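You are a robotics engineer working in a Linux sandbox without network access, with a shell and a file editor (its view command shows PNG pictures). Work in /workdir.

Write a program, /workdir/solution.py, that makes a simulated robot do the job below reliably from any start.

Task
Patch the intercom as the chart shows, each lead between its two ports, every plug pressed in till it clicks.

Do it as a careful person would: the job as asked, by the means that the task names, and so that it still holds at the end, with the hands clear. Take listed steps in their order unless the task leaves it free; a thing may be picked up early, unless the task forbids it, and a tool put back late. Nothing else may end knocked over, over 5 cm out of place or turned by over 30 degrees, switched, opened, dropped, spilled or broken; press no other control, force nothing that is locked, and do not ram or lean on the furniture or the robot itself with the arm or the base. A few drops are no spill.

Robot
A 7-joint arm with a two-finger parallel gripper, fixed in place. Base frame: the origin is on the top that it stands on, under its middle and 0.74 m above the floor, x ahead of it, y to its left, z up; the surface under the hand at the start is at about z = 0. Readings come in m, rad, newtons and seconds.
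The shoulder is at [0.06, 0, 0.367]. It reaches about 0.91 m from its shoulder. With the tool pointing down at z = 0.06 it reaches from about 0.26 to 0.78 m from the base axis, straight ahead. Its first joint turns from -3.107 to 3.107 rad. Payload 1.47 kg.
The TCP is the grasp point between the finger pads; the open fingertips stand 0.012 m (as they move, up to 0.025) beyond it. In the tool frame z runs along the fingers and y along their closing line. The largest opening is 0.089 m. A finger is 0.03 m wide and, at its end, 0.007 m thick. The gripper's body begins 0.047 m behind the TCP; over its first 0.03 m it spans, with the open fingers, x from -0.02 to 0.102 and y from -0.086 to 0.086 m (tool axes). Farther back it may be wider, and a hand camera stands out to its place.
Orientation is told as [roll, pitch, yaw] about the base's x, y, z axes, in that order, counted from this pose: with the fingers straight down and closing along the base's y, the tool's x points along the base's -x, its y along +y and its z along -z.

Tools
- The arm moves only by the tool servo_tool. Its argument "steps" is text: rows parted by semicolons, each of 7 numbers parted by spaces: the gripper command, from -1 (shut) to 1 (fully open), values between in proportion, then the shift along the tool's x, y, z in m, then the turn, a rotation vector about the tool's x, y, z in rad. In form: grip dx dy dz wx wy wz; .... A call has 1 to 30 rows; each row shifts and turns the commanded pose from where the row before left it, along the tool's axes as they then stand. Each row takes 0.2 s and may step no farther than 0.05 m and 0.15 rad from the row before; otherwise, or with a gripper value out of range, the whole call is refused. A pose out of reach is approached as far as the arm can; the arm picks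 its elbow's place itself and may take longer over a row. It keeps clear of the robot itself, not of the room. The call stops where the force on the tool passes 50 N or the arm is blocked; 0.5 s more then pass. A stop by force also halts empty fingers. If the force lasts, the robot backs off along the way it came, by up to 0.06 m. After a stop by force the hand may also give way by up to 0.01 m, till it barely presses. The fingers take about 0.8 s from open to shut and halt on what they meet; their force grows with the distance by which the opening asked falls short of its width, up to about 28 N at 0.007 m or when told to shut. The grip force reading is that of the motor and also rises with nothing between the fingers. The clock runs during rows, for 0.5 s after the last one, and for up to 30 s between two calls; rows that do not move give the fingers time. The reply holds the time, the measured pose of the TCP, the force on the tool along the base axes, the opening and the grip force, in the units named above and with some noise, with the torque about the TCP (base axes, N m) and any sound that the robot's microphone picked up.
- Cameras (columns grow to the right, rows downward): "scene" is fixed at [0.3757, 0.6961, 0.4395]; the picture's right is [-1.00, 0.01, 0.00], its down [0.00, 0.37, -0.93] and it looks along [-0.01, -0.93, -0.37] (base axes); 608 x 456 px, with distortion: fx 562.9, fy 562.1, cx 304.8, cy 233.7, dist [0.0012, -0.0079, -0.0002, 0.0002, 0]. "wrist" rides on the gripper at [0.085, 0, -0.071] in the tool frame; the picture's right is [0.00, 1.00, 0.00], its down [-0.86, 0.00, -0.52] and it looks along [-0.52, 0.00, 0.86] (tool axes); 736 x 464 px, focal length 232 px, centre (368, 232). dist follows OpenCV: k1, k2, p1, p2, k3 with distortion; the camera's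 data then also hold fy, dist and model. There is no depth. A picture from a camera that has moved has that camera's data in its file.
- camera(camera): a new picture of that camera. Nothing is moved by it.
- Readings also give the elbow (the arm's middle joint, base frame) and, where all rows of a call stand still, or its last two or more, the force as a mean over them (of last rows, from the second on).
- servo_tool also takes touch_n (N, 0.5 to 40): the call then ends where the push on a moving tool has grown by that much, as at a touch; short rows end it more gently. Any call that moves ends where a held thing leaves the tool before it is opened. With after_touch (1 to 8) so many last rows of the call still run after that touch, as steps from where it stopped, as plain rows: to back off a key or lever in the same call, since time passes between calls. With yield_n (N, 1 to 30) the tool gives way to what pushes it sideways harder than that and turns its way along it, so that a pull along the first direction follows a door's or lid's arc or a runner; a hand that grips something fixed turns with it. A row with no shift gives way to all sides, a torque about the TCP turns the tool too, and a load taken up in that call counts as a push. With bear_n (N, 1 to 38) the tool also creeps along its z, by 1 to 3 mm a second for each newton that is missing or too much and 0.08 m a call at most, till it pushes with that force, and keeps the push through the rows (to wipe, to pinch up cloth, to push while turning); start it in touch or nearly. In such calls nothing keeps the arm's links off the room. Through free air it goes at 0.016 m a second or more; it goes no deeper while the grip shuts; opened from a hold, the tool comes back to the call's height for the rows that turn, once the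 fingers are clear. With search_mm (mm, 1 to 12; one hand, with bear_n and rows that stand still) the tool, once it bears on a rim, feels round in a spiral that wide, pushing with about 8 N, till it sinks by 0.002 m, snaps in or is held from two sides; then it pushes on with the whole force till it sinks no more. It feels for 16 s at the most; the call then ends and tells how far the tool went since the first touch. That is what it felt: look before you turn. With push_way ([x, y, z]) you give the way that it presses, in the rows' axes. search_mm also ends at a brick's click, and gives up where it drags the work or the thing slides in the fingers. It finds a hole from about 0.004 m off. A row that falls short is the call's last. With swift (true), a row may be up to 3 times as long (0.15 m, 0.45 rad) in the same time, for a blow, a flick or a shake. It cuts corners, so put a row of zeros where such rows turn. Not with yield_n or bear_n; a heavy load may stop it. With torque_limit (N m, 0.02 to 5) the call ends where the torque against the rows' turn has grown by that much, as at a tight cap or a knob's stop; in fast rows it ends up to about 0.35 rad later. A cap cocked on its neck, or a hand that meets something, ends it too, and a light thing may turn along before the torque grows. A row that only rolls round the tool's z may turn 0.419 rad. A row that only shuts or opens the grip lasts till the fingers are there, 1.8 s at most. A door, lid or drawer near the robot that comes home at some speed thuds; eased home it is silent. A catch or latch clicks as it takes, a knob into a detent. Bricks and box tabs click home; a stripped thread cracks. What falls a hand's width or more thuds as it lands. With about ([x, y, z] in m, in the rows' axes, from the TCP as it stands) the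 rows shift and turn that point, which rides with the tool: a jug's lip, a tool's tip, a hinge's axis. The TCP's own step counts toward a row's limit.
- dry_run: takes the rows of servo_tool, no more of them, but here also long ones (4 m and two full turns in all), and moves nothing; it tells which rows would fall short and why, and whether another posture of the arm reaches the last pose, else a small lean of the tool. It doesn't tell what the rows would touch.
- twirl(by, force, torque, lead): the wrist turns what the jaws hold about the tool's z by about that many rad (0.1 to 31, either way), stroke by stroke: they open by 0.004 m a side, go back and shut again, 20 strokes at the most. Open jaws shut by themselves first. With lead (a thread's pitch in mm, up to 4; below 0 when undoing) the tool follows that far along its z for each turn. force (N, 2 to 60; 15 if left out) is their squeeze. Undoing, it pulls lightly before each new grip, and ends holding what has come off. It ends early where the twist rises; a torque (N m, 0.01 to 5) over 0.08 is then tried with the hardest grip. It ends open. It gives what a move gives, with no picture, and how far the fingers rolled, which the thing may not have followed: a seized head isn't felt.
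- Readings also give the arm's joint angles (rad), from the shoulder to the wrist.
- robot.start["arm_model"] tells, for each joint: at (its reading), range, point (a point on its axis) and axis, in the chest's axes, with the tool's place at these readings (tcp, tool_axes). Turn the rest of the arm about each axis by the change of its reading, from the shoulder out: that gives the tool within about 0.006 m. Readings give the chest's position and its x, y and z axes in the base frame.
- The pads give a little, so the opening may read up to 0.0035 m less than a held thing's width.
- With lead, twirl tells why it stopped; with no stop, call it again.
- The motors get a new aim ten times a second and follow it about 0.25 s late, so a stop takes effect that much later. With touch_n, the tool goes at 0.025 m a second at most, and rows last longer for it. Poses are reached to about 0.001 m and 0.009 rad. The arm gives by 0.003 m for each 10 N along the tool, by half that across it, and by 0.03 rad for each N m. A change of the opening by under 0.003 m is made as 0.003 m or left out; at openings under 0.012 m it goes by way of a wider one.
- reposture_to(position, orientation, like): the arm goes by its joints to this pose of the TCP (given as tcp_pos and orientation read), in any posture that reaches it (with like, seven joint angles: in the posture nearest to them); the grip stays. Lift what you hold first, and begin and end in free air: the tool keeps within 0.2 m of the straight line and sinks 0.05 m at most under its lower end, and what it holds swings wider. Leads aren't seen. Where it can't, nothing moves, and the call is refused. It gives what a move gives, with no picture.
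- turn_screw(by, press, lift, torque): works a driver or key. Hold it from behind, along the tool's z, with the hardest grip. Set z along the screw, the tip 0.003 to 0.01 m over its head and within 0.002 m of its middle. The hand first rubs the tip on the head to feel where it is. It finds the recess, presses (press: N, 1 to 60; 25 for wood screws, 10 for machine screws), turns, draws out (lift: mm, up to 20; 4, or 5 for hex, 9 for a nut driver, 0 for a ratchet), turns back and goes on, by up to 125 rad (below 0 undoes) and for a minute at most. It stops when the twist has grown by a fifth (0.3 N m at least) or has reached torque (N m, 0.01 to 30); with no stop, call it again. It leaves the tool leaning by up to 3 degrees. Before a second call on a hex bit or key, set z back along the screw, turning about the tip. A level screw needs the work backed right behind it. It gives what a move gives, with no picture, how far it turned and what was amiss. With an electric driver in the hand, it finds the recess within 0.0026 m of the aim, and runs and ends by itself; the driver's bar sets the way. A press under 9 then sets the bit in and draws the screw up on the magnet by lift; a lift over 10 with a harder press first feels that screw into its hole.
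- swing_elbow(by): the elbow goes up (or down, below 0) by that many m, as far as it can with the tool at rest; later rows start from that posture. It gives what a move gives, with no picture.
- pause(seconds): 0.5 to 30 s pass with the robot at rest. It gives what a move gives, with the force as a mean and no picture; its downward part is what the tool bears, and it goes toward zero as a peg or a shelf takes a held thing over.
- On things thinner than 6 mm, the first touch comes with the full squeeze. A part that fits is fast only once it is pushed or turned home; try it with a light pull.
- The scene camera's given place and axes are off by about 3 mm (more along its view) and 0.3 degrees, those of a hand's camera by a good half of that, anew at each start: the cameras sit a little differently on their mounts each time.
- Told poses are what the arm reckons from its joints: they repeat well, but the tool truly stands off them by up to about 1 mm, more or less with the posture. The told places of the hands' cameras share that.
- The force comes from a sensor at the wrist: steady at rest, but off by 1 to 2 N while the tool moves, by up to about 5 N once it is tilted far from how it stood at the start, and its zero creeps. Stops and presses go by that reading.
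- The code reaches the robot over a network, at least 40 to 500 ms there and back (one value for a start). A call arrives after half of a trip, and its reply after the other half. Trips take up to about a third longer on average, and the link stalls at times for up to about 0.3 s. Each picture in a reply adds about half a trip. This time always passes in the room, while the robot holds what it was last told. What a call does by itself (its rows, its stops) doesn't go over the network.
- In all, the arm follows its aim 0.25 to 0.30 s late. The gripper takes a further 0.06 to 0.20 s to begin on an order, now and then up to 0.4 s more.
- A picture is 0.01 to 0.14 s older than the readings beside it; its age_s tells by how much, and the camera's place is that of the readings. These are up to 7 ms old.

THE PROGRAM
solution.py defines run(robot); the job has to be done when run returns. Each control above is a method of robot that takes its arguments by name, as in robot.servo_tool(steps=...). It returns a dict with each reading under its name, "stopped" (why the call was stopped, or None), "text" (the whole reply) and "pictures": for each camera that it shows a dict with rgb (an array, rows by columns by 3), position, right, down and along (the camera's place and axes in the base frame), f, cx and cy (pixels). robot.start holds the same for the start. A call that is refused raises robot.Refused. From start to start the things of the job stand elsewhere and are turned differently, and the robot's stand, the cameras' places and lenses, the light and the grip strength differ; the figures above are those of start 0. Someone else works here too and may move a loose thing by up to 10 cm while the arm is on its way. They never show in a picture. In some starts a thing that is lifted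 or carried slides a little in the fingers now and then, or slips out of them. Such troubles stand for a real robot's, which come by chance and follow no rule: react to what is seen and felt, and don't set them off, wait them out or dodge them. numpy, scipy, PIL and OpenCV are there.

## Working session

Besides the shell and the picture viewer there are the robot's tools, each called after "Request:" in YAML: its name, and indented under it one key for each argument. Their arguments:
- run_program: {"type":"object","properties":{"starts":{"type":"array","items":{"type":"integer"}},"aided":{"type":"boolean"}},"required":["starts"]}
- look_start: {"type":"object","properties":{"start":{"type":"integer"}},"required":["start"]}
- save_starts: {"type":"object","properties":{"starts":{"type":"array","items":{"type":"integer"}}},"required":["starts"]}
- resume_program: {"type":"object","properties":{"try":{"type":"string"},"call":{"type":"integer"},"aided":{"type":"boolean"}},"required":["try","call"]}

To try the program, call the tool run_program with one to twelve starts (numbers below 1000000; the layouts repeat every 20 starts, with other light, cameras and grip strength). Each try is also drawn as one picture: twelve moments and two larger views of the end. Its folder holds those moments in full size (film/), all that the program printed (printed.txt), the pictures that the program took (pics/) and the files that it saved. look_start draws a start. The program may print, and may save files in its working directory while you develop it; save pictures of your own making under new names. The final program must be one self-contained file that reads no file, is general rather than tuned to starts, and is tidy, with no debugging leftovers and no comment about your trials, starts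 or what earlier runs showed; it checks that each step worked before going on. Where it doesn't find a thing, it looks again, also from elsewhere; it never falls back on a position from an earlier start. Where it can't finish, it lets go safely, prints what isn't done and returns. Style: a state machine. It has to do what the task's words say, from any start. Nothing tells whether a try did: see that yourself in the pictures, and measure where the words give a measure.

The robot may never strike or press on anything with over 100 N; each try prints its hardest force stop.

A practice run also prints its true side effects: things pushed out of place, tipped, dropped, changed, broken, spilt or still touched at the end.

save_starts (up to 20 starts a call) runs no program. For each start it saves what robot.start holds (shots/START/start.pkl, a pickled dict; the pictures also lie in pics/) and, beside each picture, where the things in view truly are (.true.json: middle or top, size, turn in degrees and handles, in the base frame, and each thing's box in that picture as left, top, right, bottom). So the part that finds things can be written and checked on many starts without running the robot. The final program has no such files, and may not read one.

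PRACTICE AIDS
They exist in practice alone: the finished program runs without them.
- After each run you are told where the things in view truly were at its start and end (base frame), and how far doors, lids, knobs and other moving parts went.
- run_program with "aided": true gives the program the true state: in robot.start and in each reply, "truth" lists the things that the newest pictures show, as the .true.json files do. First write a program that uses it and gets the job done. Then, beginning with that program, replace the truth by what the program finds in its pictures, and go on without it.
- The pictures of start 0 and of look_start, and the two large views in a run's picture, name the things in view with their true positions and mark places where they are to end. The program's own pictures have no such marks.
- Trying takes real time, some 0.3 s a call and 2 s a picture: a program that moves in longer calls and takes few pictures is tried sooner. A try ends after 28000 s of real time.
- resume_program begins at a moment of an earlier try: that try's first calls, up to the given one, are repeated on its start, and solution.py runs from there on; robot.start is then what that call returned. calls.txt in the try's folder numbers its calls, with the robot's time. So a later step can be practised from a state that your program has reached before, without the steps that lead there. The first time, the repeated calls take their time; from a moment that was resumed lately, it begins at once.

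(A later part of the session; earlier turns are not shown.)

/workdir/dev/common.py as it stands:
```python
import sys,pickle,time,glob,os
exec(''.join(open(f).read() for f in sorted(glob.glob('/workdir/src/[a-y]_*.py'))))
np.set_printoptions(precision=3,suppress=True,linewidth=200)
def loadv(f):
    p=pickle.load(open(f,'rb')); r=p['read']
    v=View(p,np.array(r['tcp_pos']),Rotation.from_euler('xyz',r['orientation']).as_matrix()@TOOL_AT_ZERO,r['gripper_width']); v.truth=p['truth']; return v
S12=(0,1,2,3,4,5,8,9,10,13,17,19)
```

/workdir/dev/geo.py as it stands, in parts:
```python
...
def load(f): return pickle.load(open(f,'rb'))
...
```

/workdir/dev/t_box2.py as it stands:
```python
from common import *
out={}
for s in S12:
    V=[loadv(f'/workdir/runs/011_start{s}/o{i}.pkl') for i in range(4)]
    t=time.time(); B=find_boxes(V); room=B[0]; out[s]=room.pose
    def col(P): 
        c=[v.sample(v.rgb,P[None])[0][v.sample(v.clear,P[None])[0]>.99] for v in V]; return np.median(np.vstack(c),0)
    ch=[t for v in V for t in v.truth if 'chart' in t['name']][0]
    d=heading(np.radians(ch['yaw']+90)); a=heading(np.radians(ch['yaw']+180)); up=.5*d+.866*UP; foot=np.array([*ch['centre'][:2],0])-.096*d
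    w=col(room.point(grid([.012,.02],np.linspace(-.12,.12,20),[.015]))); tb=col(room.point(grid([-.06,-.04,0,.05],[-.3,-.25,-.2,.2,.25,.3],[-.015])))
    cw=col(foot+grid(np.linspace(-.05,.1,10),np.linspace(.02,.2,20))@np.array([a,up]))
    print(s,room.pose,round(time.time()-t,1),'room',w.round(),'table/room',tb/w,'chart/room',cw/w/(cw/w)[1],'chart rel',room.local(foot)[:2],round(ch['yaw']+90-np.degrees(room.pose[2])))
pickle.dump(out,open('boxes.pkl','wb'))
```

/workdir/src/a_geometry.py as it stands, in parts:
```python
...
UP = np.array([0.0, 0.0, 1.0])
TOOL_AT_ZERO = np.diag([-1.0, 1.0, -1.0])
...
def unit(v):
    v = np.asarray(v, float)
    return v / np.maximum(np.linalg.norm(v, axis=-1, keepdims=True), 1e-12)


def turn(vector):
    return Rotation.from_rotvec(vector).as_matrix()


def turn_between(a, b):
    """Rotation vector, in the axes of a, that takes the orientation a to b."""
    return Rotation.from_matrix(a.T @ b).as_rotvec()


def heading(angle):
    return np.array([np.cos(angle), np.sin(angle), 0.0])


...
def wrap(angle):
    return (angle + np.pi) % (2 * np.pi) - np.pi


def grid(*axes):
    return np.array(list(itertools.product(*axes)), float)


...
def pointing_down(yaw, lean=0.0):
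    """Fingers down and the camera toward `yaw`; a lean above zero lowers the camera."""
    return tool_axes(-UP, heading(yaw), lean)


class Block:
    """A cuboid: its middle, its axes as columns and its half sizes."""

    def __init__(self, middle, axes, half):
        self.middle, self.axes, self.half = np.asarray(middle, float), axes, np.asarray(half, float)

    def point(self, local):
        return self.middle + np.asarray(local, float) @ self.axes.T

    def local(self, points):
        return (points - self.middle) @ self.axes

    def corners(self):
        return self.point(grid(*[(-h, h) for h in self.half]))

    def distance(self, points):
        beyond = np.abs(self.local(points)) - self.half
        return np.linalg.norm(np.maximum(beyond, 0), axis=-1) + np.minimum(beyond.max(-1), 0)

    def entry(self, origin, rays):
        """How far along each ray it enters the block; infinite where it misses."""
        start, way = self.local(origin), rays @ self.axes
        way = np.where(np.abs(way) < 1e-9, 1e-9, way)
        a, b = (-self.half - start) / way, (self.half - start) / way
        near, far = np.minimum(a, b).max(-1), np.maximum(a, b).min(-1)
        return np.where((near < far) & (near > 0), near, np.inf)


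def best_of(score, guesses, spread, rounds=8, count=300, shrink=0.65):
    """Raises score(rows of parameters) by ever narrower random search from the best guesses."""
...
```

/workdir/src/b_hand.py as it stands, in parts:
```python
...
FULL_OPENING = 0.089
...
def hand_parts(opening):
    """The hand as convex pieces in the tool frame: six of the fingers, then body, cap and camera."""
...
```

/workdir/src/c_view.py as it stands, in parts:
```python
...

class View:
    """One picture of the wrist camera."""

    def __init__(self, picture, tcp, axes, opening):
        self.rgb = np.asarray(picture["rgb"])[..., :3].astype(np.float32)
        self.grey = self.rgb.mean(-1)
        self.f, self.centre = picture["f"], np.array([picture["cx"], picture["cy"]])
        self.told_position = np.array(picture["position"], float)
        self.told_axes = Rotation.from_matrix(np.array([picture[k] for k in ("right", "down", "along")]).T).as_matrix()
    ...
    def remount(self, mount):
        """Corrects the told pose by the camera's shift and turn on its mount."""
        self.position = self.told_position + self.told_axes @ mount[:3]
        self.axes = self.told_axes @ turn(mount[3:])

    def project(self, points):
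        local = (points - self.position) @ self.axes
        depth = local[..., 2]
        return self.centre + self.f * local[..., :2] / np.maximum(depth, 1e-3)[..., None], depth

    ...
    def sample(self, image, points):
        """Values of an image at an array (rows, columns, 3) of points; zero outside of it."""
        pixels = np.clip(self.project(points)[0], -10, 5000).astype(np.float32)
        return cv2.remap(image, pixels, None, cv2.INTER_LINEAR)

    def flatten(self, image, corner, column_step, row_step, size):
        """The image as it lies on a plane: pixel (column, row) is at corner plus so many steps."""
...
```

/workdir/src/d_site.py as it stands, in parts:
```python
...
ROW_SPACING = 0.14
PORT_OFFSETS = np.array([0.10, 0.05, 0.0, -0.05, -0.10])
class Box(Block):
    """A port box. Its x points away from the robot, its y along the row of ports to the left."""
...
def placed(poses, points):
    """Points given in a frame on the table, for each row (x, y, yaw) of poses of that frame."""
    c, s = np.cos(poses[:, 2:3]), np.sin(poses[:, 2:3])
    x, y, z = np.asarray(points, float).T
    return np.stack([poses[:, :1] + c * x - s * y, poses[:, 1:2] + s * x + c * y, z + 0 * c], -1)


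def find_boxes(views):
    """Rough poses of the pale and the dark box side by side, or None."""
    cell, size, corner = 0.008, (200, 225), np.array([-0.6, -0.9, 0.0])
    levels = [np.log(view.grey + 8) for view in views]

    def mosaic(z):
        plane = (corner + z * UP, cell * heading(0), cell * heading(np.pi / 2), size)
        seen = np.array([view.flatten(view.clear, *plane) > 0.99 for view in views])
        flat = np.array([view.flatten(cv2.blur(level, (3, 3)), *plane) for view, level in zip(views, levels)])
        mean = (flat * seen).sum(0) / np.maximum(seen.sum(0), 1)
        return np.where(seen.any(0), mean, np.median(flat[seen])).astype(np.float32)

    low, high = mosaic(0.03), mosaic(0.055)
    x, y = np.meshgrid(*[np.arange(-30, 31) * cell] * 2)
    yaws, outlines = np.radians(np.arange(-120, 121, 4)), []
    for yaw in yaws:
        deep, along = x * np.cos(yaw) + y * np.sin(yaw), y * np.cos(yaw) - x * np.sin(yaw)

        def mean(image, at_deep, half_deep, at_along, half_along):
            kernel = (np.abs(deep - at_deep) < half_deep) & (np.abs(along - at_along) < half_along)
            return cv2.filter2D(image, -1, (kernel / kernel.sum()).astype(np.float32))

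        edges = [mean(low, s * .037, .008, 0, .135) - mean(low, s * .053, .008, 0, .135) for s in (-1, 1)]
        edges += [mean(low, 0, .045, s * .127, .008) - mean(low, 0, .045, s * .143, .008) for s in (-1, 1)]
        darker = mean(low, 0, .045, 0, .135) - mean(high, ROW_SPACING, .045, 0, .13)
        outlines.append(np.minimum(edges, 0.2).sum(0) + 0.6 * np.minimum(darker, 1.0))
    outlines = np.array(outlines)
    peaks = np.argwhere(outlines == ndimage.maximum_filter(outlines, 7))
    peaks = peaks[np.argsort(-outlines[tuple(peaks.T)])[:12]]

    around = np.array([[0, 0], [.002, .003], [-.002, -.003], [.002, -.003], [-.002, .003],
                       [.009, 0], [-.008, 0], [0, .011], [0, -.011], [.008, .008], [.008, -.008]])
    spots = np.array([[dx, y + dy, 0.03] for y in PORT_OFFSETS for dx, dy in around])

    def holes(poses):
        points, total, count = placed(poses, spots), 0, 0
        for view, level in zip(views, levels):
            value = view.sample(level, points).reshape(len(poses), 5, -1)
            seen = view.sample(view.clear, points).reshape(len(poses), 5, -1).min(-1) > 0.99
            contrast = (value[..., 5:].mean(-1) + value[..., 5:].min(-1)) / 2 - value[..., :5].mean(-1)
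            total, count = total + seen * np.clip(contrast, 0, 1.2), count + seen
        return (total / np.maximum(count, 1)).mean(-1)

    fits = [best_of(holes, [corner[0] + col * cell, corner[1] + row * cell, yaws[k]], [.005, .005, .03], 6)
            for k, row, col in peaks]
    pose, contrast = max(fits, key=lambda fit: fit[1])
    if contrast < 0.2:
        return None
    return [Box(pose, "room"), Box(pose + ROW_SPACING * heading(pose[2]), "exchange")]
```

View /workdir/dev/v.png

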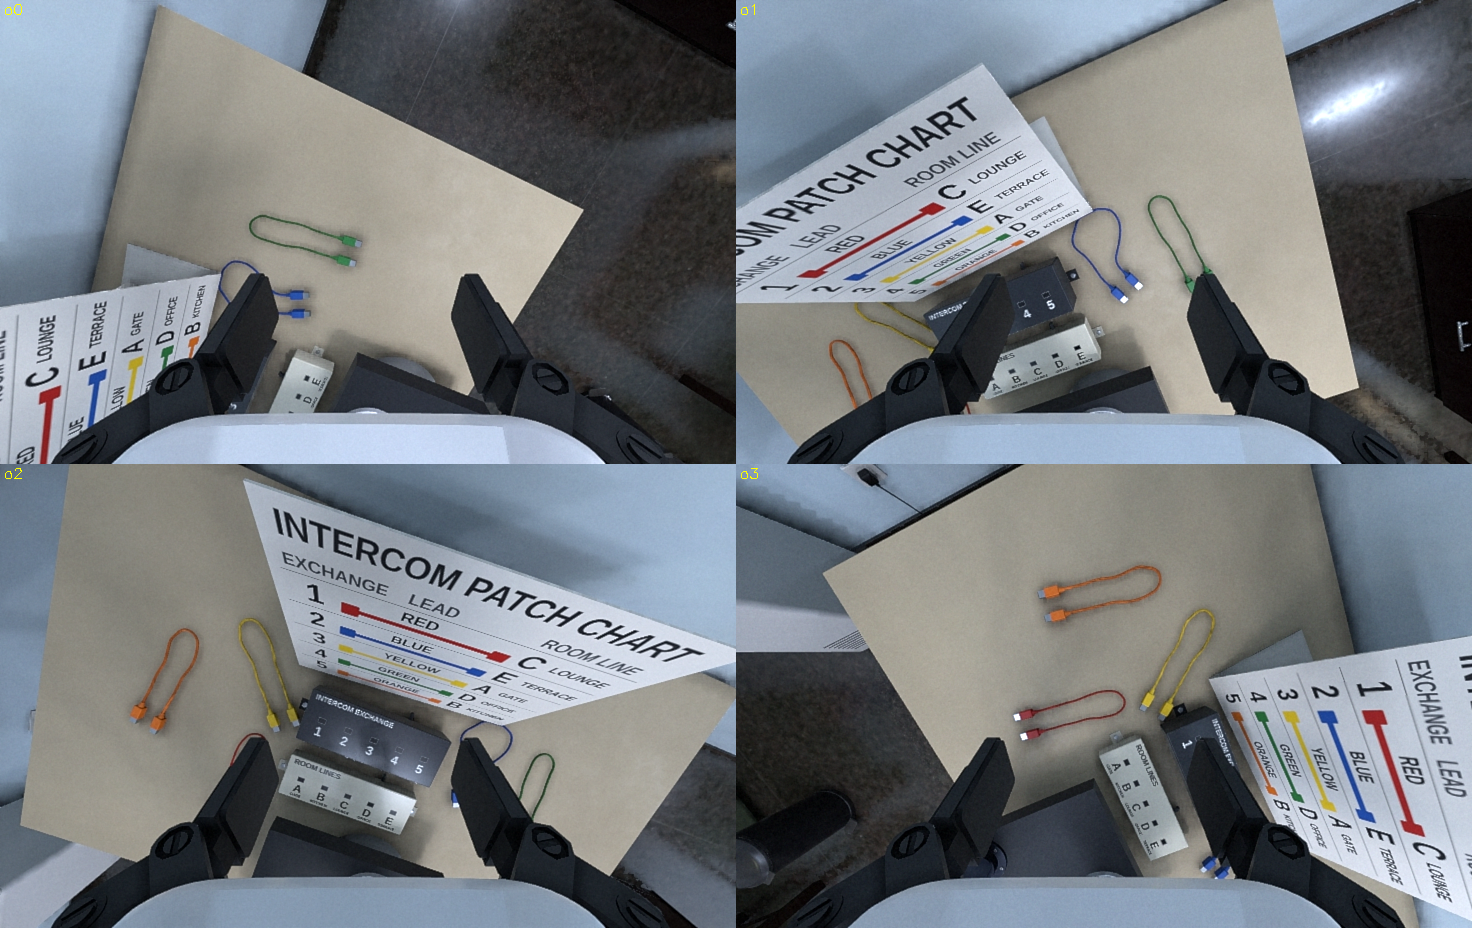

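```bash
cd /workdir/src; python3 - <<'E'
s=open('d_site.py').read()
i=s.index('def find_boxes'); j=s.index('    around = np.array')
s=s[:i]+'''def find_boxes(views):
    """Rough poses of the pale box and the dark one behind it, told by the row of holes, or None."""
    cell, size, corner = 0.003, (380, 560), np.array([-0.3, -0.84, 0.03])
    plane = (corner, cell * heading(0), cell * heading(np.pi / 2), size)
    levels = [np.log(view.grey + 8) for view in views]
    seen = np.array([view.flatten(view.clear, *plane) > 0.99 for view in views])
    flat = np.array([view.flatten(level, *plane) for view, level in zip(views, levels)])
    dips = np.array([cv2.morphologyEx(image, cv2.MORPH_BLACKHAT, np.ones((7, 7))) for image in flat])
    share = (seen / np.maximum(seen.sum(0), 1)).astype(np.float32)
    dip = cv2.GaussianBlur((np.minimum(dips, 0.9) * share).sum(0), (0, 0), 1.0)
    level = cv2.blur((flat * share).sum(0), (11, 11))

    yaws, scores = np.radians(np.arange(-120, 121, 2)), []
    for yaw in yaws:
        def moved(image, deep, offsets):
            shifts = [-(deep * heading(yaw) + along * heading(yaw + np.pi / 2))[:2] / cell for along in offsets]
            return np.array([cv2.warpAffine(image, np.column_stack([np.eye(2), shift]), size) for shift in shifts])

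        row = moved(dip, 0, PORT_OFFSETS)
        labels = moved(dip, -0.02, PORT_OFFSETS).mean(0)
        blank = moved(dip, 0, PORT_OFFSETS[1:] + 0.025).mean(0) + moved(dip, 0.02, PORT_OFFSETS[1:]).mean(0)
        darker = level - moved(level, ROW_SPACING, PORT_OFFSETS[1:4]).mean(0)
        scores.append(row.mean(0) + row.min(0) + np.minimum(labels, 0.2) - blank + 0.2 * np.clip(darker, -1, 0.7))
    scores, peaks = np.array(scores), []
    for _ in range(8):
        peaks.append(np.unravel_index(np.argmax(scores), scores.shape))
        scores[tuple(slice(max(i - 4, 0), i + 5) for i in peaks[-1])] = -np.inf

'''+s[j:]
s=s.replace('[.005, .005, .03], 6)','[.002, .002, .015], 5)')
open('d_site.py','w').write(s)
E
cd ../dev; sed -i 's/    pose, contrast = max(fits, key=lambda fit: fit\[1\])/    print([round(f[1],2) for f in fits]) #DBG\n&/' ../src/d_site.py; python3 t_box2.py; sed -i '/#DBG/d' ../src/d_site.py
```

```text
[0.92, 0.68, 0.71, 0.33, 0.45, 0.33, 0.42, 0.42]
0 [ 0.21  -0.14  -0.787] 2.9 room [135. 140. 128.] table/room [0.579 0.539 0.497] chart/room [1.003 1.    1.027] chart rel [0.222 0.093] 0
[1.08, 0.86, 0.93, 0.33, 0.67, 0.57, 0.53, 0.74]
1 [ 0.25   0.256 -0.004] 3.0 room [172. 166. 156.] table/room [0.739 0.692 0.639] chart/room [1.011 1.    1.042] chart rel [ 0.222 -0.091] -2
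[0.79, 0.4, 0.37, 0.44, 0.28, 0.48, 0.65, 0.41]
2 [ 0.284 -0.072 -0.788] 3.3 room [137. 145. 140.] table/room [0.705 0.652 0.589] chart/room [1.028 1.    1.044] chart rel [ 0.248 -0.096] 1
[0.97, 0.87, 0.73, 0.64, 0.41, 0.16, 0.58, 0.24]
3 [ 0.251 -0.151 -0.002] 2.9 room [107. 129. 136.] table/room [0.617 0.558 0.483] chart/room [1.006 1.    1.034] chart rel [ 0.259 -0.09 ] -5
[1.08, 0.85, 0.85, 0.61, 0.45, 0.65, 0.32, 0.45]
4 [ 0.25  -0.198 -0.007] 3.3 room [150. 157. 157.] table/room [0.68  0.637 0.569] chart/room [1.014 1.    1.04 ] chart rel [ 0.256 -0.045] 4
[0.96, 0.83, 0.72, 0.41, 0.32, 0.38, 0.24, 0.38]
5 [0.25  0.153 0.005] 2.9 room [107. 113. 111.] table/room [0.819 0.754 0.7  ] chart/room [1.026 1.    1.042] chart rel [ 0.254 -0.091] -2
[0.87, 0.69, 0.72, 0.32, 0.28, 0.22, 0.27, 0.59]
8 [ 0.426 -0.07   0.777] 3.3 room [189. 193. 184.] table/room [0.721 0.676 0.628] chart/room [1.013 1.    1.033] chart rel [0.213 0.006] -3
[0.93, 0.75, 0.74, 0.59, 0.56, 0.12, 0.11, 0.25]
9 [ 0.2 -0.1  0. ] 3.7 room [175. 181. 171.] table/room [0.49  0.478 0.444] chart/room [1.024 1.    1.038] chart rel [ 0.227 -0.094] 10
[0.83, 0.66, 0.66, 0.22, 0.23, 0.17, 0.48, 0.19]
10 [ 0.249 -0.049 -0.   ] 3.2 room [162. 169. 159.] table/room [0.526 0.506 0.455] chart/room [0.989 1.    1.026] chart rel [ 0.204 -0.078] 2
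[1.2, 0.96, 0.96, 0.28, 0.72, 0.72, 0.25, 0.28]
13 [ 0.151 -0.298  0.003] 2.8 room [144. 144. 136.] table/room [0.531 0.504 0.453] chart/room [0.999 1.    1.006] chart rel [0.235 0.019] -3
[1.06, 0.87, 0.64, 0.84, 0.13, 0.13, 0.29, 0.64]
17 [0.198 0.102 0.003] 3.0 room [ 98. 104. 106.] table/room [0.964 0.886 0.813] chart/room [1.02  1.    1.046] chart rel [ 0.231 -0.029] 5
[0.95, 0.79, 0.83, 0.6, 0.34, 0.62, 0.25, 0.31]
19 [ 0.425 -0.075  0.771] 3.0 room [167. 168. 161.] table/room [0.68  0.642 0.584] chart/room [1.014 1.    1.048] chart rel [ 0.221 -0.058] -1
```

```bash
cd /workdir/src; python3 - <<'E'
s=open('d_site.py').read()
s=s.replace("        return (total / np.maximum(count, 1)).mean(-1)\n","        contrast = total / np.maximum(count, 1)\n        return (contrast.mean(-1) + contrast.min(-1)) / 2\n").replace("if contrast < 0.2:","if contrast < 0.3:")
open('d_site.py','w').write(s)
s=open('c_view.py').read()
s=s.replace('''class View:''','''# Hue (degrees), the hue's leeway and the saturation from which a pixel counts as of that colour.
COLOURS = {"red": (356, 15, 0.40), "orange": (23, 12, 0.46), "yellow": (49, 14, 0.44),
           "green": (135, 45, 0.27), "blue": (222, 22, 0.40)}


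def ramp(value, width):
    return np.clip(0.5 + value / width, 0, 1)


class View:''')
s=s.rstrip()+'''

    def sort_colours(self, white):
        """Works out how much each pixel is of each lead's colour."""
        balanced = cv2.GaussianBlur(self.rgb, (0, 0), 0.6) * (white.mean() / white).astype(np.float32)
        hue, saturation, value = cv2.split(cv2.cvtColor(balanced, cv2.COLOR_RGB2HSV))
        saturation = saturation * value / (value + 5)
        self.colour = {}
        for name, (middle, leeway, least) in COLOURS.items():
            off = np.abs((hue - middle + 180) % 360 - 180)
            self.colour[name] = ramp(leeway - off, 6) * ramp(saturation - least, 0.24) * ramp(value - 16, 12)
        self.coloured = np.maximum.reduce(list(self.colour.values()))


'''
open('c_view.py','w').write(s)
E
cd ../dev; cat >> common.py <<'E'
PAINT={'red':(255,0,0),'orange':(255,128,0),'yellow':(255,255,0),'green':(0,255,0),'blue':(0,80,255)}
def paint(v): return np.clip(sum(v.colour[k][...,None]*np.array(c) for k,c in PAINT.items())+0.2*v.grey[...,None],0,255).astype(np.uint8)
def bright(im): return cv2.convertScaleAbs(im,alpha=min(2.2,235/np.percentile(im,97)))
def sheet(ims,cols,f='/workdir/dev/v.png'):
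    H=max(i.shape[0] for i in ims);W=max(i.shape[1] for i in ims); o=np.zeros((-(-len(ims)//cols)*H,cols*W,3),np.uint8)
    for i,im in enumerate(ims): o[i//cols*H:i//cols*H+im.shape[0],i%cols*W:i%cols*W+im.shape[1]]=im
    cv2.imwrite(f,o[...,::-1])
E
cat > t_col.py <<'E'
from common import *
W={0:[135,140,128],3:[107,129,136],4:[150,157,157],17:[98,104,106],1:[172,166,156]}
ims=[]
for f,s in(('011_start0/o1',0),('011_start3/o2',3),('011_start17/o2',17),('011_start1/o1',1),('002_start4/a1',4),('012_start4/h2',4)):
    v=loadv(f'../runs/{f}.pkl'); v.sort_colours(np.array(W[s],float)); ims.append(paint(v)[:420,40:700])
sheet(ims,3)
E
python3 t_col.py
```

```text
(no output)
```

View /workdir/dev/v.png

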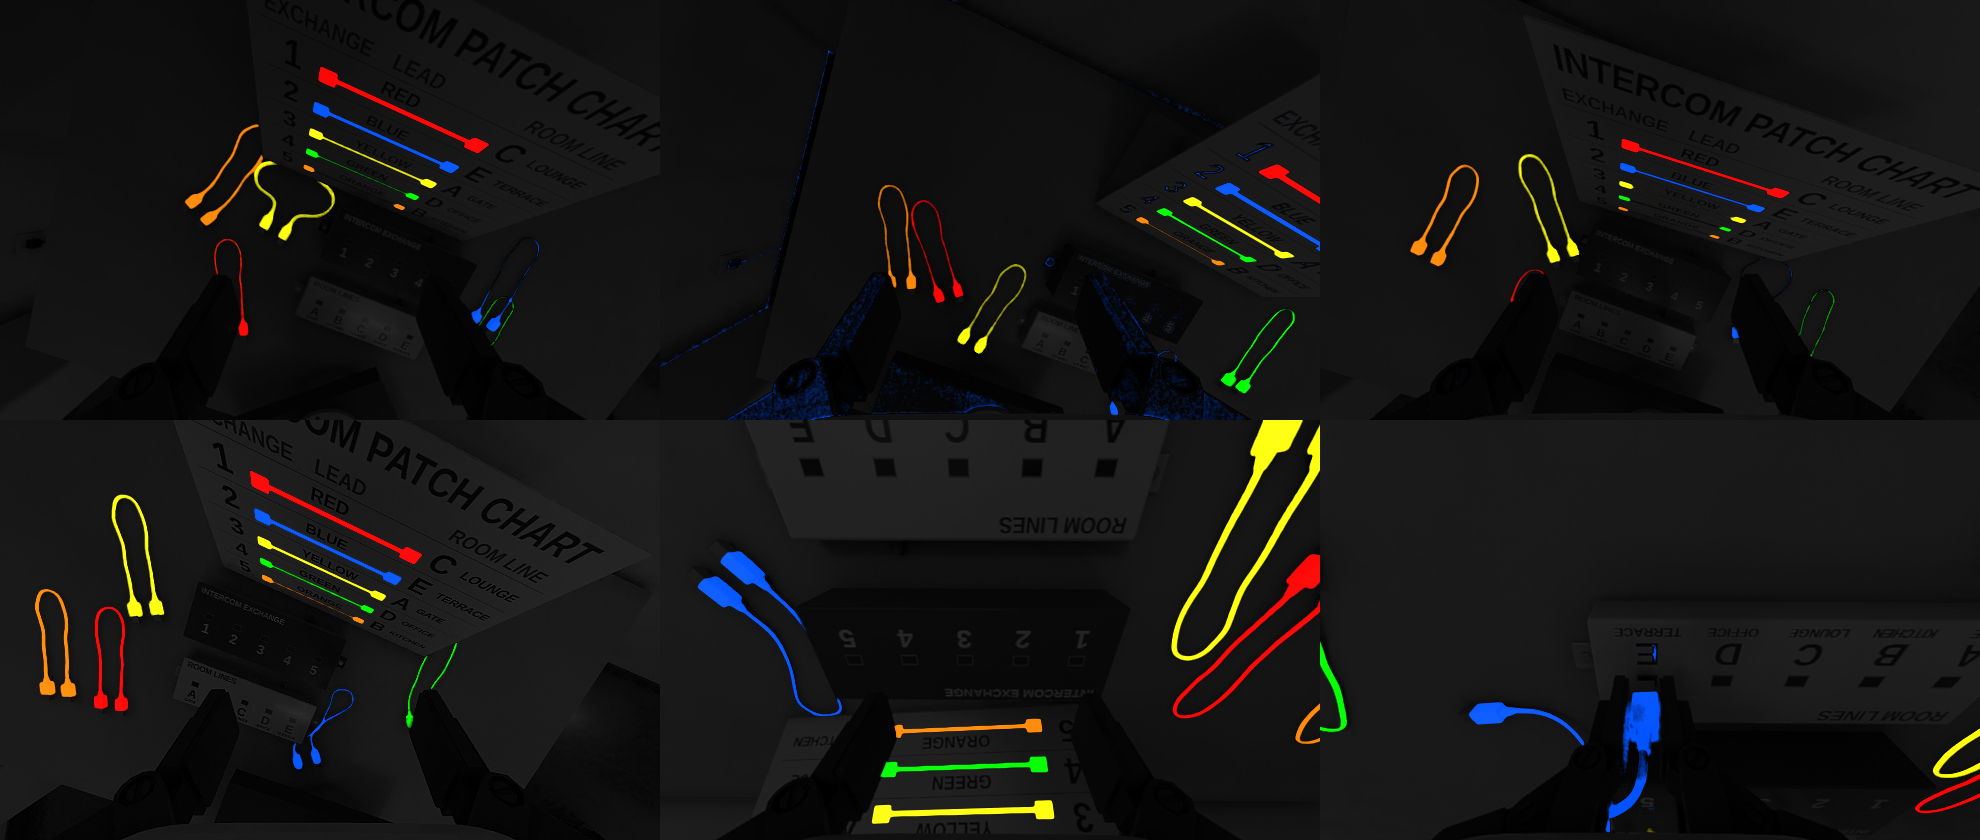

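```bash
cd /workdir/dev; sed -i 's/saturation \* value \/ (value + 5)/saturation * value \/ (value + 10)/' ../src/c_view.py; cat > t_plate.py <<'E'
from common import *
ims=[]
for s,i in((4,1),(4,2),(5,1),(5,2),(9,2),(17,1),(1,1),(0,2)):
    v=loadv(f'../runs/011_start{s}/o{i}.pkl')
    im=v.flatten(v.rgb,np.array([0.25,0.25,0.1]),-.001*heading(np.pi/2),-.001*heading(0),(480,220)); im=cv2.convertScaleAbs(im,alpha=3)
    for y in(-.2,-.1,0,.1,.2): cv2.line(im,(int(250-y*1000),100),(int(250-y*1000),120),(255,0,0))
    cv2.line(im,(0,110),(480,110),(255,0,0)); ims.append(im)
v=loadv('../runs/002_start4/a0.pkl') if 0 else None
p=pickle.load(open('../runs/002_start4/a1.pkl','rb')); print(p.keys())
p=pickle.load(open('../runs/012_start4/h6.pkl','rb')); v=loadv('../runs/012_start4/h6.pkl')
for b in(Box([.2495,-.2007,0],'room'),Box([.389,-.2007,0],'exchange')):
    im=bright(b.lid(v,v.rgb,0.0007,(.07,.165))); cv2.line(im,(0,100),(480,100),(255,0,0)); ims.append(im)
sheet(ims,4)
E
python3 t_plate.py
```

```text
dict_keys(['position', 'right', 'down', 'along', 'f', 'cx', 'cy', 'age_s', 'rgb', 'read', 'truth'])
```

View /workdir/dev/v.png

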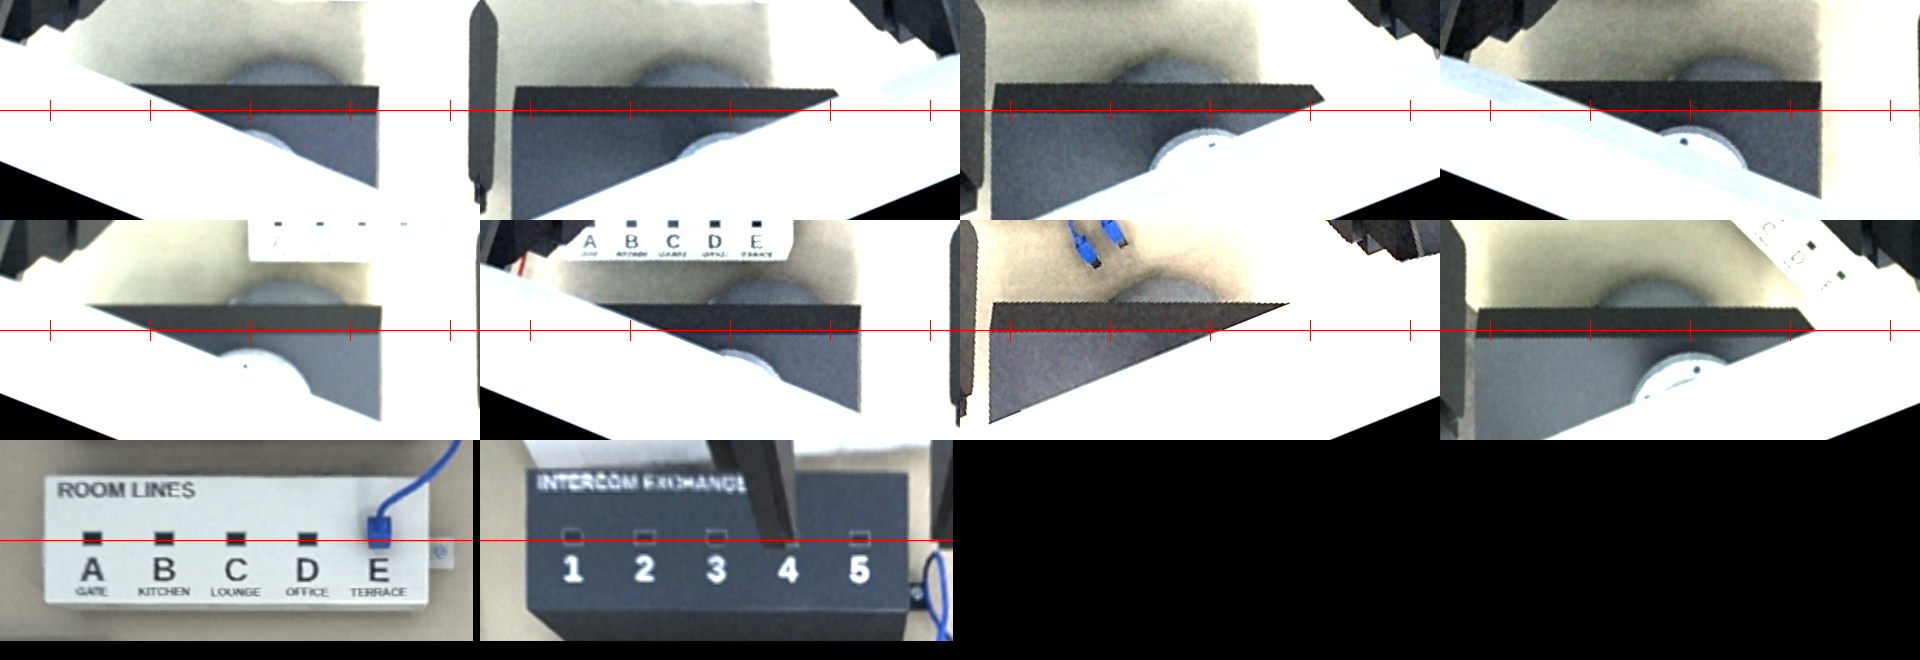

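```bash
cd /workdir/src; cat >> b_hand.py <<'E'
def hand_cloud(opening):
    """Points all over the hand and the wrist, and how far each is to keep from things."""
    points, margins = [], []
    for index, part in enumerate(hand_parts(opening)):
        finger_end = index in (0, 3)
        cell = 0.008 if finger_end else 0.014
        spread = np.array([a + (b - a) * t for a, b in itertools.combinations(part, 2) for t in np.linspace(0, 1, 9)])
        spread = np.vstack([part, spread[np.unique(np.round(spread / cell), axis=0, return_index=True)[1]]])
        points.append(spread)
        margins.append(np.full(len(spread), 0.002 if finger_end else 0.006))
    points.append(grid([0], [0], np.arange(-0.29, -0.15, 0.02)))
    margins.append(np.full(len(points[-1]), 0.052))
    return np.vstack(points), np.concatenate(margins)


class Chain:
    """The arm's joints: which poses it reaches with the elbow on top, and at which angles."""

    def __init__(self, start):
        model, chest = start["arm_model"], np.array(start["chest axes"], float)
        self.at, self.limits = np.array(model["at"], float), np.array(model["range"], float)
        self.points = np.array(model["point"]) @ chest + start["chest position"]
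        self.tcp = np.array(model["tcp"]) @ chest + start["chest position"]
        self.axes = unit(np.array(model["axis"]) @ chest)
        self.tool = Rotation.from_matrix((np.array(model["tool_axes"]) @ chest).T).as_matrix()
        self.foot = self.points[0] * [1, 1, 0]

    def forward(self, angles):
        """TCP, tool axes, joint points and joint axes for rows of joint angles."""
        rotation, shift = np.tile(np.eye(3), (len(angles), 1, 1)), np.zeros((len(angles), 3))
        points, axes = [], []
        for point, axis, angle in zip(self.points, self.axes, (angles - self.at).T):
            points.append(rotation @ point + shift)
            axes.append(rotation @ axis)
            rotation = rotation @ turn(angle[:, None] * axis)
            shift = points[-1] - rotation @ point
        return rotation @ self.tcp + shift, rotation @ self.tool, np.stack(points, 1), np.stack(axes, 1)

    def inverse(self, positions, tools):
        """Joint angles for poses, how far these stay inside their limits, and the joints' places."""
        out = positions - 0.25 * tools[:, :, 2] - self.foot
        angles = np.tile([0, 0.3, 0, 2.2, 0, 0.9, 0], (len(positions), 1))
        angles[:, 0] = np.arctan2(out[:, 1], out[:, 0])
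        angles[:, 6] = wrap(angles[:, 0] - yaw_of(tools))
        free = [0, 1, 3, 4, 5, 6]
        for _ in range(40):
            tcp, tool, points, axes = self.forward(angles)
            twist = Rotation.from_matrix(tools @ tool.transpose(0, 2, 1)).as_rotvec()
            error = np.hstack([positions - tcp, 0.3 * twist])
            if np.abs(error).max() < 2e-4:
                break
            rates = np.concatenate([np.cross(axes, tcp[:, None] - points), 0.3 * axes], -1)[:, free]
            step = np.linalg.solve(rates @ rates.transpose(0, 2, 1) + 1e-4 * np.eye(6), rates @ error[..., None])[..., 0]
            angles[:, free] += step / np.maximum(1, np.abs(step).max(1, keepdims=True) / 0.3)
        angles[:, 6] = wrap(angles[:, 6])
        room = np.minimum(angles - self.limits[:, 0], self.limits[:, 1] - angles)
        room[:, 3] = np.minimum(room[:, 3], angles[:, 3] - 0.45)
        return angles, np.where(np.abs(error).max(1) < 2e-3, room.min(1), -1.0), points


class Arm:
    """The robot's controls, and the pose that it was last told."""

    def __init__(self, robot):
        self.robot, self.chain, self.grip = robot, Chain(robot.start), 1.0
        self.note(robot.start)
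        self.aim = self.position, self.axes

    def note(self, reply):
        self.reply, self.position = reply, np.array(reply["tcp_pos"], float)
        self.axes = Rotation.from_euler("xyz", reply["orientation"]).as_matrix() @ TOOL_AT_ZERO
        self.opening, self.force = reply["gripper_width"], np.array(reply["wrist_force"], float)
        self.angles = np.array(reply["joint angles"], float)

    def rows(self, poses, step):
        """Rows from the aim through the poses, each with the pose at which it ends."""
        (position, axes), rows = self.aim, []
        for goal, goal_axes in poses:
            shift, twist = goal - position, turn_between(axes, goal_axes)
            count = int(max(1, np.ceil(np.linalg.norm(shift) / step - 1e-6), np.ceil(np.linalg.norm(twist) / 0.145)))
            for _ in range(count):
                row = [self.grip, *(shift / count @ axes), *(twist / count)]
                position, axes = position + shift / count, axes @ turn(twist / count)
                rows.append((" ".join(f"{value:.6f}" for value in row), (position, axes)))
        return rows

    def follow(self, poses, step=0.045, **options):
        """Goes through the poses; true if nothing stopped it."""
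        rows = self.rows(poses, step)
        for first in range(0, len(rows), 30):
            part = rows[first:first + 30]
            self.note(self.robot.servo_tool(steps="; ".join(text for text, _ in part), **options))
            self.aim = part[-1][1]
            give = 0.004 + 0.001 * np.linalg.norm(self.force)
            astray = (np.linalg.norm(self.position - self.aim[0]) > give
                      or np.linalg.norm(turn_between(self.axes, self.aim[1])) > 0.06)
            if self.reply["stopped"] or astray or "bear_n" in options:
                self.aim = self.position, self.axes
                return False
        return True

    def shift(self, by, **options):
        return self.follow([(self.aim[0] + by, self.aim[1])], **options)

    def can_follow(self, poses):
        """Asks the robot itself whether it reaches the poses one after the other."""
        kept = [poses[i] for i in np.unique(np.linspace(0, len(poses) - 1, 14).round().astype(int))]
        (position, axes), rows = self.aim, []
        for goal, goal_axes in kept:
            row = [self.grip, *((goal - position) @ axes), *turn_between(axes, goal_axes)]
            rows.append(" ".join(f"{value:.6f}" for value in row))
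            position, axes = goal, goal_axes
        return not self.robot.dry_run(steps="; ".join(rows)).get("would fall short")

    def jaws(self, opening):
        self.grip = float(np.clip(2 * opening / FULL_OPENING - 1, -1, 1))
        self.follow([self.aim])

    def reposture(self, position, axes):
        """Goes by the joints to a pose, with the elbow on top."""
        like = self.chain.inverse(position[None], axes[None])[0][0]
        orientation = Rotation.from_matrix(axes @ TOOL_AT_ZERO).as_euler("xyz")
        try:
            self.note(self.robot.reposture_to(position=position.tolist(), orientation=orientation.tolist(),
                                              like=np.clip(like, *self.chain.limits.T).tolist()))
        except self.robot.Refused:
            return False
        self.aim = self.position, self.axes
        return not self.reply["stopped"]

    def picture(self):
        picture = self.robot.camera(camera="wrist")["pictures"]["wrist"]
        return View(picture, self.position, self.axes, self.opening)


E
python3 - <<'E'
s=open('a_geometry.py').read()
s=s.replace('''class Block:''','''def yaw_of(tools):
    """The turn about the vertical that is in tool orientations, whatever their lean."""
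    quaternion = Rotation.from_matrix(tools @ pointing_down(0).T).as_quat()
    return wrap(2 * np.arctan2(quaternion[..., 2], quaternion[..., 3]))


class Block:''')
open('a_geometry.py','w').write(s)
E
cat >> d_site.py <<'E'
def sight_holes(view, box):
    """Pixels at which the view shows the box's holes, by port."""
    cell, reach, search = 0.0004, (0.016, 0.12), 15
    x, y = np.meshgrid(np.arange(-25, 26) * cell, np.arange(-20, 21) * cell)
    hole = ramp(0.0063 - np.abs(x), cell) * ramp(0.0044 - np.abs(y), cell)
    rim = ramp(0.0071 - np.abs(x), cell) * ramp(0.0052 - np.abs(y), cell) - hole
    drawn = 1 - hole - 0.45 * rim if box.name == "room" else rim - 0.1 * hole
    drawn = cv2.GaussianBlur(drawn.astype(np.float32), (0, 0), 2.0)
    lid, clear = (box.lid(view, image, cell, reach) for image in (view.grey, view.clear))
    likeness = cv2.copyMakeBorder(cv2.matchTemplate(lid, drawn, cv2.TM_CCOEFF_NORMED), 20, 20, 25, 25, cv2.BORDER_CONSTANT)
    found = {}
    for port, offset in enumerate(PORT_OFFSETS):
        top, left = round(reach[0] / cell) - search, round((reach[1] - offset) / cell) - search
        window = likeness[top:top + 2 * search + 1, left:left + 2 * search + 1]
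        row, col = np.unravel_index(np.argmax(window), window.shape)
        inside = 0 < row < 2 * search and 0 < col < 2 * search
        if inside and window[row, col] > 0.6 and clear[top + row, left + col] > 0.99:
            down, right = (np.array([row, col]) - search) + [
                (b - a) / (2 * (2 * m - a - b) + 1e-9) for a, m, b in (window[row - 1:row + 2, col], window[row, col - 1:col + 2])]
            found[port] = view.project(box.point([-down * cell, offset - right * cell, box.height / 2]))[0]
    return found


def survey_boxes(views, boxes):
    """Fits both boxes and the camera's seat on its mount to the holes; None if they do not tally."""
    names, mount = [box.name for box in boxes], np.zeros(6)
    for _ in range(2):
        sights = [(view, b, port, pixel) for view in views for b, box in enumerate(boxes)
                  for port, pixel in sight_holes(view, box).items()]
        if len({(b, port) for _, b, port, _ in sights}) < 10:
            return None
        start = np.concatenate([mount] + [box.pose for box in boxes])

        def misses(values):
            fitted = [Box(pose, name) for pose, name in zip(values[6:].reshape(2, 3), names)]
            for view in views:
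                view.remount(values[:6])
            pixels = [(view.project(fitted[b].ports[port])[0] - pixel) / 0.3 for view, b, port, pixel in sights]
            return np.concatenate(pixels + [values[:3] / 0.002, values[3:6] / 0.004])

        fit = least_squares(misses, start, loss="soft_l1", x_scale=0.001)
        mount, boxes = fit.x[:6], [Box(pose, name) for pose, name in zip(fit.x[6:].reshape(2, 3), names)]
        if np.median(np.abs(misses(fit.x))) > 2.5:
            return None
    return boxes, mount


# --------------------------------------------------------------------------------------- the chart

CHART_LEAN = np.radians(30)
CHART_ROWS = 0.201 - 0.0445 * np.arange(5)
CHART_PLUGS = (0.124, -0.058)
CHART_LABELS = {"exchange": 0.164, "room": -0.094}


def on_chart(left, up):
    """A point of the chart's face, in a frame at the middle of its lower edge."""
    return [up * np.sin(CHART_LEAN), left, up * np.cos(CHART_LEAN)]


CHART_MARKS = np.array([on_chart(left + dl, up + du) for up in CHART_ROWS for left in CHART_PLUGS
                        for dl, du in ((-.007, -.006), (-.007, .006), (.007, -.006), (.007, .006))])


def chart_match(views, poses):
    """How well the drawn plugs of a chart at each pose fall on colour, from -1 to 1."""
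    points, total, count = placed(poses, CHART_MARKS), 0, 0
    for view in views:
        seen = view.sample(view.clear, points)
        total, count = total + (seen * (2 * view.sample(view.coloured, points) - 1)).sum(1), count + seen.sum(1)
    return total / np.maximum(count, 30)


def find_chart(views, exchange):
    """Pose (x, y, yaw) of the chart behind the exchange, or None."""
    tries = grid(np.arange(0.03, 0.26, 0.008), np.arange(-0.3, 0.3, 0.016), np.radians(np.arange(-32, 33, 4)))
    poses = np.column_stack([exchange.point(tries * [1, 1, 0])[:, :2], exchange.pose[2] + tries[:, 2]])
    middles = placed(poses, CHART_MARKS.reshape(-1, 4, 3).mean(1))
    rough = sum(view.sample(cv2.blur(view.coloured, (7, 7)), middles).sum(1) for view in views)
    pose, match = best_of(lambda rows: chart_match(views, rows), poses[np.argsort(-rough)[:200]], [.005, .005, .03])
    return pose if match > 0.3 else None


def glyph(view, middle, right, up, size):
    """The character printed round `middle`, cut out and brought to one height; None if not plain."""
    cell, pixels = size / 32, 52
    plane = (middle + (up - right) * cell * pixels / 2, right * cell, -up * cell, (pixels, pixels))
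    if view.flatten(view.clear * (1 - view.coloured), *plane)[8:-8, 10:-10].min() < 0.5:
        return None
    patch = view.flatten(view.grey, *plane)
    ink = np.abs(patch - np.median(patch))
    full = np.percentile(ink[8:-8, 10:-10], 96)
    labels, count = ndimage.label(ink > 0.5 * full)
    if full < 12 or not count:
        return None
    mark = labels == 1 + np.argmax(np.bincount(labels[8:-8, 10:-10].ravel(), minlength=count + 1)[1:])
    rows, cols = np.nonzero(mark)
    height = np.ptp(rows) + 1
    if not 26 <= height <= 39 or np.ptp(cols) > 40:
        return None
    scale = 24 / height
    move = [[scale, 0, 16 - scale * (cols.min() + cols.max()) / 2], [0, scale, 16 - scale * (rows.min() + rows.max()) / 2]]
    shape = cv2.GaussianBlur(cv2.warpAffine(mark.astype(np.float32), np.array(move), (33, 33)), (0, 0), 1.0)
    return unit((shape - shape.mean()).ravel())


def read_chart(views, pose, boxes):
    """For each colour the port in either box whose label the chart gives; None if in doubt."""
    marks = placed(pose[None], CHART_MARKS)
    strength = np.array([sum(view.sample(view.colour[name], marks) for view in views).reshape(5, -1).sum(1)
                         for name in COLOURS])
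    _, row_of = linear_sum_assignment(-strength)
    if (strength.argmax(0)[row_of] != np.arange(5)).any():
        return None
    axes = turn(pose[2] * UP)

    def mean_glyph(*place):
        shapes = [shape for shape in (glyph(view, *place) for view in views) if shape is not None]
        return unit(np.mean(shapes, 0)) if shapes else np.zeros(33 * 33)

    wiring = {name: [] for name in COLOURS}
    for box in boxes:
        labels = [mean_glyph(port - 0.022 * box.axes[:, 0], -box.axes[:, 1], box.axes[:, 0], 0.017) for port in box.ports]
        places = placed(pose[None], [on_chart(CHART_LABELS[box.name], up + 0.007) for up in CHART_ROWS])[0]
        written = [mean_glyph(place, -axes[:, 1], axes @ on_chart(0, 1), 0.026) for place in places]
        likeness = np.array(written) @ np.array(labels).T
        rows, ports = linear_sum_assignment(-likeness)
        if likeness[rows, ports].min() < 0.7 or (likeness.argmax(1) != ports).any():
            return None
        for name, row in zip(COLOURS, row_of):
            wiring[name].append(int(ports[row]))
    return wiring


E
cat > ../dev/t_chart.py <<'E'
from common import *
for s in S12:
    V=[loadv(f'/workdir/runs/011_start{s}/o{i}.pkl') for i in range(4)]
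    B=find_boxes(V); room=B[0]
    P=room.point(grid([.012,.02],np.linspace(-.12,.12,20),[.015]))
    w=np.median(np.vstack([v.sample(v.rgb,P[None])[0][v.sample(v.clear,P[None])[0]>.99] for v in V]),0)
    for v in V: v.sort_colours(w)
    t=time.time(); c=find_chart(V,B[1]); t=time.time()-t
    ch=[t for v in V for t in v.truth if 'chart' in t['name']][0]; yaw=np.radians(ch['yaw']+90)
    print(s,round(t,1),c-[*(np.array(ch['centre'])-.096*heading(yaw))[:2],yaw],chart_match(V,c[None]),read_chart(V,c,B))
E
cd ../dev; python3 t_chart.py
```

```text
Traceback (most recent call last):
  File "/workdir/dev/t_chart.py", line 10, in <module>
    print(s,round(t,1),c-[*(np.array(ch['centre'])-.096*heading(yaw))[:2],yaw],chart_match(V,c[None]),read_chart(V,c,B))
                       ~^~~~~~~~~~~~~~~~~~~~~~~~~~~~~~~~~~~~~~~~~~~~~~~~~~~~~~
TypeError: unsupported operand type(s) for -: 'NoneType' and 'list'
```

```bash
cd /workdir/dev; cat > t_chart.py <<'E'
from common import *
for s in S12:
    V=[loadv(f'/workdir/runs/011_start{s}/o{i}.pkl') for i in range(4)]
    B=find_boxes(V); room=B[0]
    P=room.point(grid([.012,.02],np.linspace(-.12,.12,20),[.015]))
    w=np.median(np.vstack([v.sample(v.rgb,P[None])[0][v.sample(v.clear,P[None])[0]>.99] for v in V]),0)
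    for v in V: v.sort_colours(w)
    t=time.time(); c=find_chart(V,B[1]); t=time.time()-t
    ch=[t for v in V for t in v.truth if 'chart' in t['name']][0]; yaw=np.radians(ch['yaw']+90); T=np.array([*(np.array(ch['centre'])-.096*heading(yaw))[:2],yaw])
    print(s,round(t,1),[round(float(chart_match([v],T[None])[0]),2) for v in V],None if c is None else (c-T,chart_match(V,c[None]),read_chart(V,c,B)))
E
python3 t_chart.py
```

```text
0 0.1 [-0.26, 0.32, -0.05, -0.03] None
1 0.1 [0.94, 0.05, -0.19, 0.0] (array([-0.   ,  0.002, -0.005]), array([0.449], dtype=float32), {'red': [2, 0], 'orange': [1, 4], 'yellow': [0, 2], 'green': [3, 3], 'blue': [4, 1]})
2 0.1 [0.04, 0.03, -0.1, 0.0] (array([ 0.001, -0.003,  0.003]), array([0.433], dtype=float32), {'red': [2, 0], 'orange': [1, 4], 'yellow': [0, 2], 'green': [3, 3], 'blue': [4, 1]})
3 0.1 [-0.08, 0.35, 0.02, -0.01] None
4 0.1 [-0.05, 0.45, -0.4, -0.13] None
5 0.1 [0.21, 0.03, -0.04, -0.01] None
8 0.1 [-0.12, -0.03, -0.01, -0.16] (array([0.003, 0.003, 0.011]), array([0.378], dtype=float32), {'red': [2, 0], 'orange': [1, 4], 'yellow': [0, 2], 'green': [3, 3], 'blue': [4, 1]})
9 0.1 [-0.03, -0.76, -0.25, -0.17] None
10 0.1 [-0.32, -0.35, 0.08, -0.3] None
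13 0.1 [-0.05, 0.01, -0.46, 0.0] None
17 0.1 [-0.07, -0.28, 0.15, 0.17] None
19 0.1 [-0.48, -0.29, 0.21, 0.3] (array([ 0.003, -0.   , -0.009]), array([0.459], dtype=float32), None)
```

```bash
cd /workdir/src; python3 - <<'E'
s=open('d_site.py').read()
i=s.index('CHART_MARKS = '); j=s.index('def find_chart')
s=s[:i]+'''CHART_MARKS = np.array([on_chart(left, up) for up in CHART_ROWS for left in CHART_PLUGS])


def chart_match(views, poses):
    """How well the plugs drawn on a chart at each pose fall on colour, and their borders beside it."""
    inner = [on_chart(left, up) for left in (-.006, .006) for up in (-.004, .004)]
    outer = [on_chart(left, up) for left, up in ((0, .013), (0, -.013), (.014, .007), (-.014, -.007))]
    points = placed(poses, (CHART_MARKS[:, None] + (inner + outer)).reshape(-1, 3))
    face = placed(poses * [0, 0, 1], [[-np.cos(CHART_LEAN), 0, np.sin(CHART_LEAN)]])
    total, count = 0, 0
    for view in views:
        colour = view.sample(view.coloured, points).reshape(len(poses), -1, 2, 4).mean(-1)
        facing = np.clip((unit(view.position - points[:, ::8]) * face).sum(-1) / 0.6, 0, 1) ** 2
        seen = facing * view.sample(view.clear, points[:, ::8])
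        total, count = total + (seen * (colour[..., 0] - colour[..., 1])).sum(1), count + seen.sum(1)
    return total / np.maximum(count, 7)


'''+s[j:]
s=s.replace("placed(poses, CHART_MARKS.reshape(-1, 4, 3).mean(1))","placed(poses, CHART_MARKS)").replace("return pose if match > 0.3","return pose if match > 0.45")
open('d_site.py','w').write(s)
E
cd ../dev; python3 t_chart.py
```

```text
0 0.1 [0.39, 0.72, 0.78, 0.0] (array([-0.002, -0.002,  0.012]), array([0.751]), {'red': [2, 0], 'orange': [1, 4], 'yellow': [0, 2], 'green': [3, 3], 'blue': [4, 1]})
1 0.1 [1.0, 0.73, 0.05, -0.0] (array([0.001, 0.002, 0.001]), array([0.741]), {'red': [2, 0], 'orange': [1, 4], 'yellow': [0, 2], 'green': [3, 3], 'blue': [4, 1]})
2 0.1 [0.61, 0.54, 0.55, 0.0] (array([ 0.001, -0.002,  0.01 ]), array([0.969]), {'red': [2, 0], 'orange': [1, 4], 'yellow': [0, 2], 'green': [3, 3], 'blue': [4, 1]})
3 0.1 [0.13, 0.76, 0.7, 0.18] (array([ 0.002, -0.003,  0.01 ]), array([0.663]), {'red': [2, 0], 'orange': [1, 4], 'yellow': [0, 2], 'green': [3, 3], 'blue': [4, 1]})
4 0.1 [0.62, 0.96, 0.1, 0.13] (array([0.001, 0.001, 0.001]), array([0.685]), None)
5 0.1 [0.97, 0.76, 0.12, 0.13] (array([ 0.003, -0.001,  0.   ]), array([0.664]), {'red': [2, 0], 'orange': [1, 4], 'yellow': [0, 2], 'green': [3, 3], 'blue': [4, 1]})
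8 0.1 [0.52, 0.67, 0.48, 0.25] (array([0.002, 0.001, 0.008]), array([0.866]), {'red': [2, 0], 'orange': [1, 4], 'yellow': [0, 2], 'green': [3, 3], 'blue': [4, 1]})
9 0.1 [0.0, 0.06, 0.64, 0.64] (array([ 0.001,  0.003, -0.002]), array([0.807]), None)
10 0.1 [0.14, 0.23, 0.8, 0.17] (array([0.001, 0.004, 0.001]), array([0.532]), None)
13 0.2 [0.44, 0.52, 0.1, 0.0] (array([ 0.001,  0.001, -0.003]), array([0.666]), None)
17 0.1 [0.13, 0.35, 0.68, 0.88] (array([-0.   , -0.001,  0.007]), array([0.7]), None)
19 0.1 [0.14, 0.56, 0.92, 0.76] (array([ 0.003, -0.002, -0.009]), array([0.908]), None)
```

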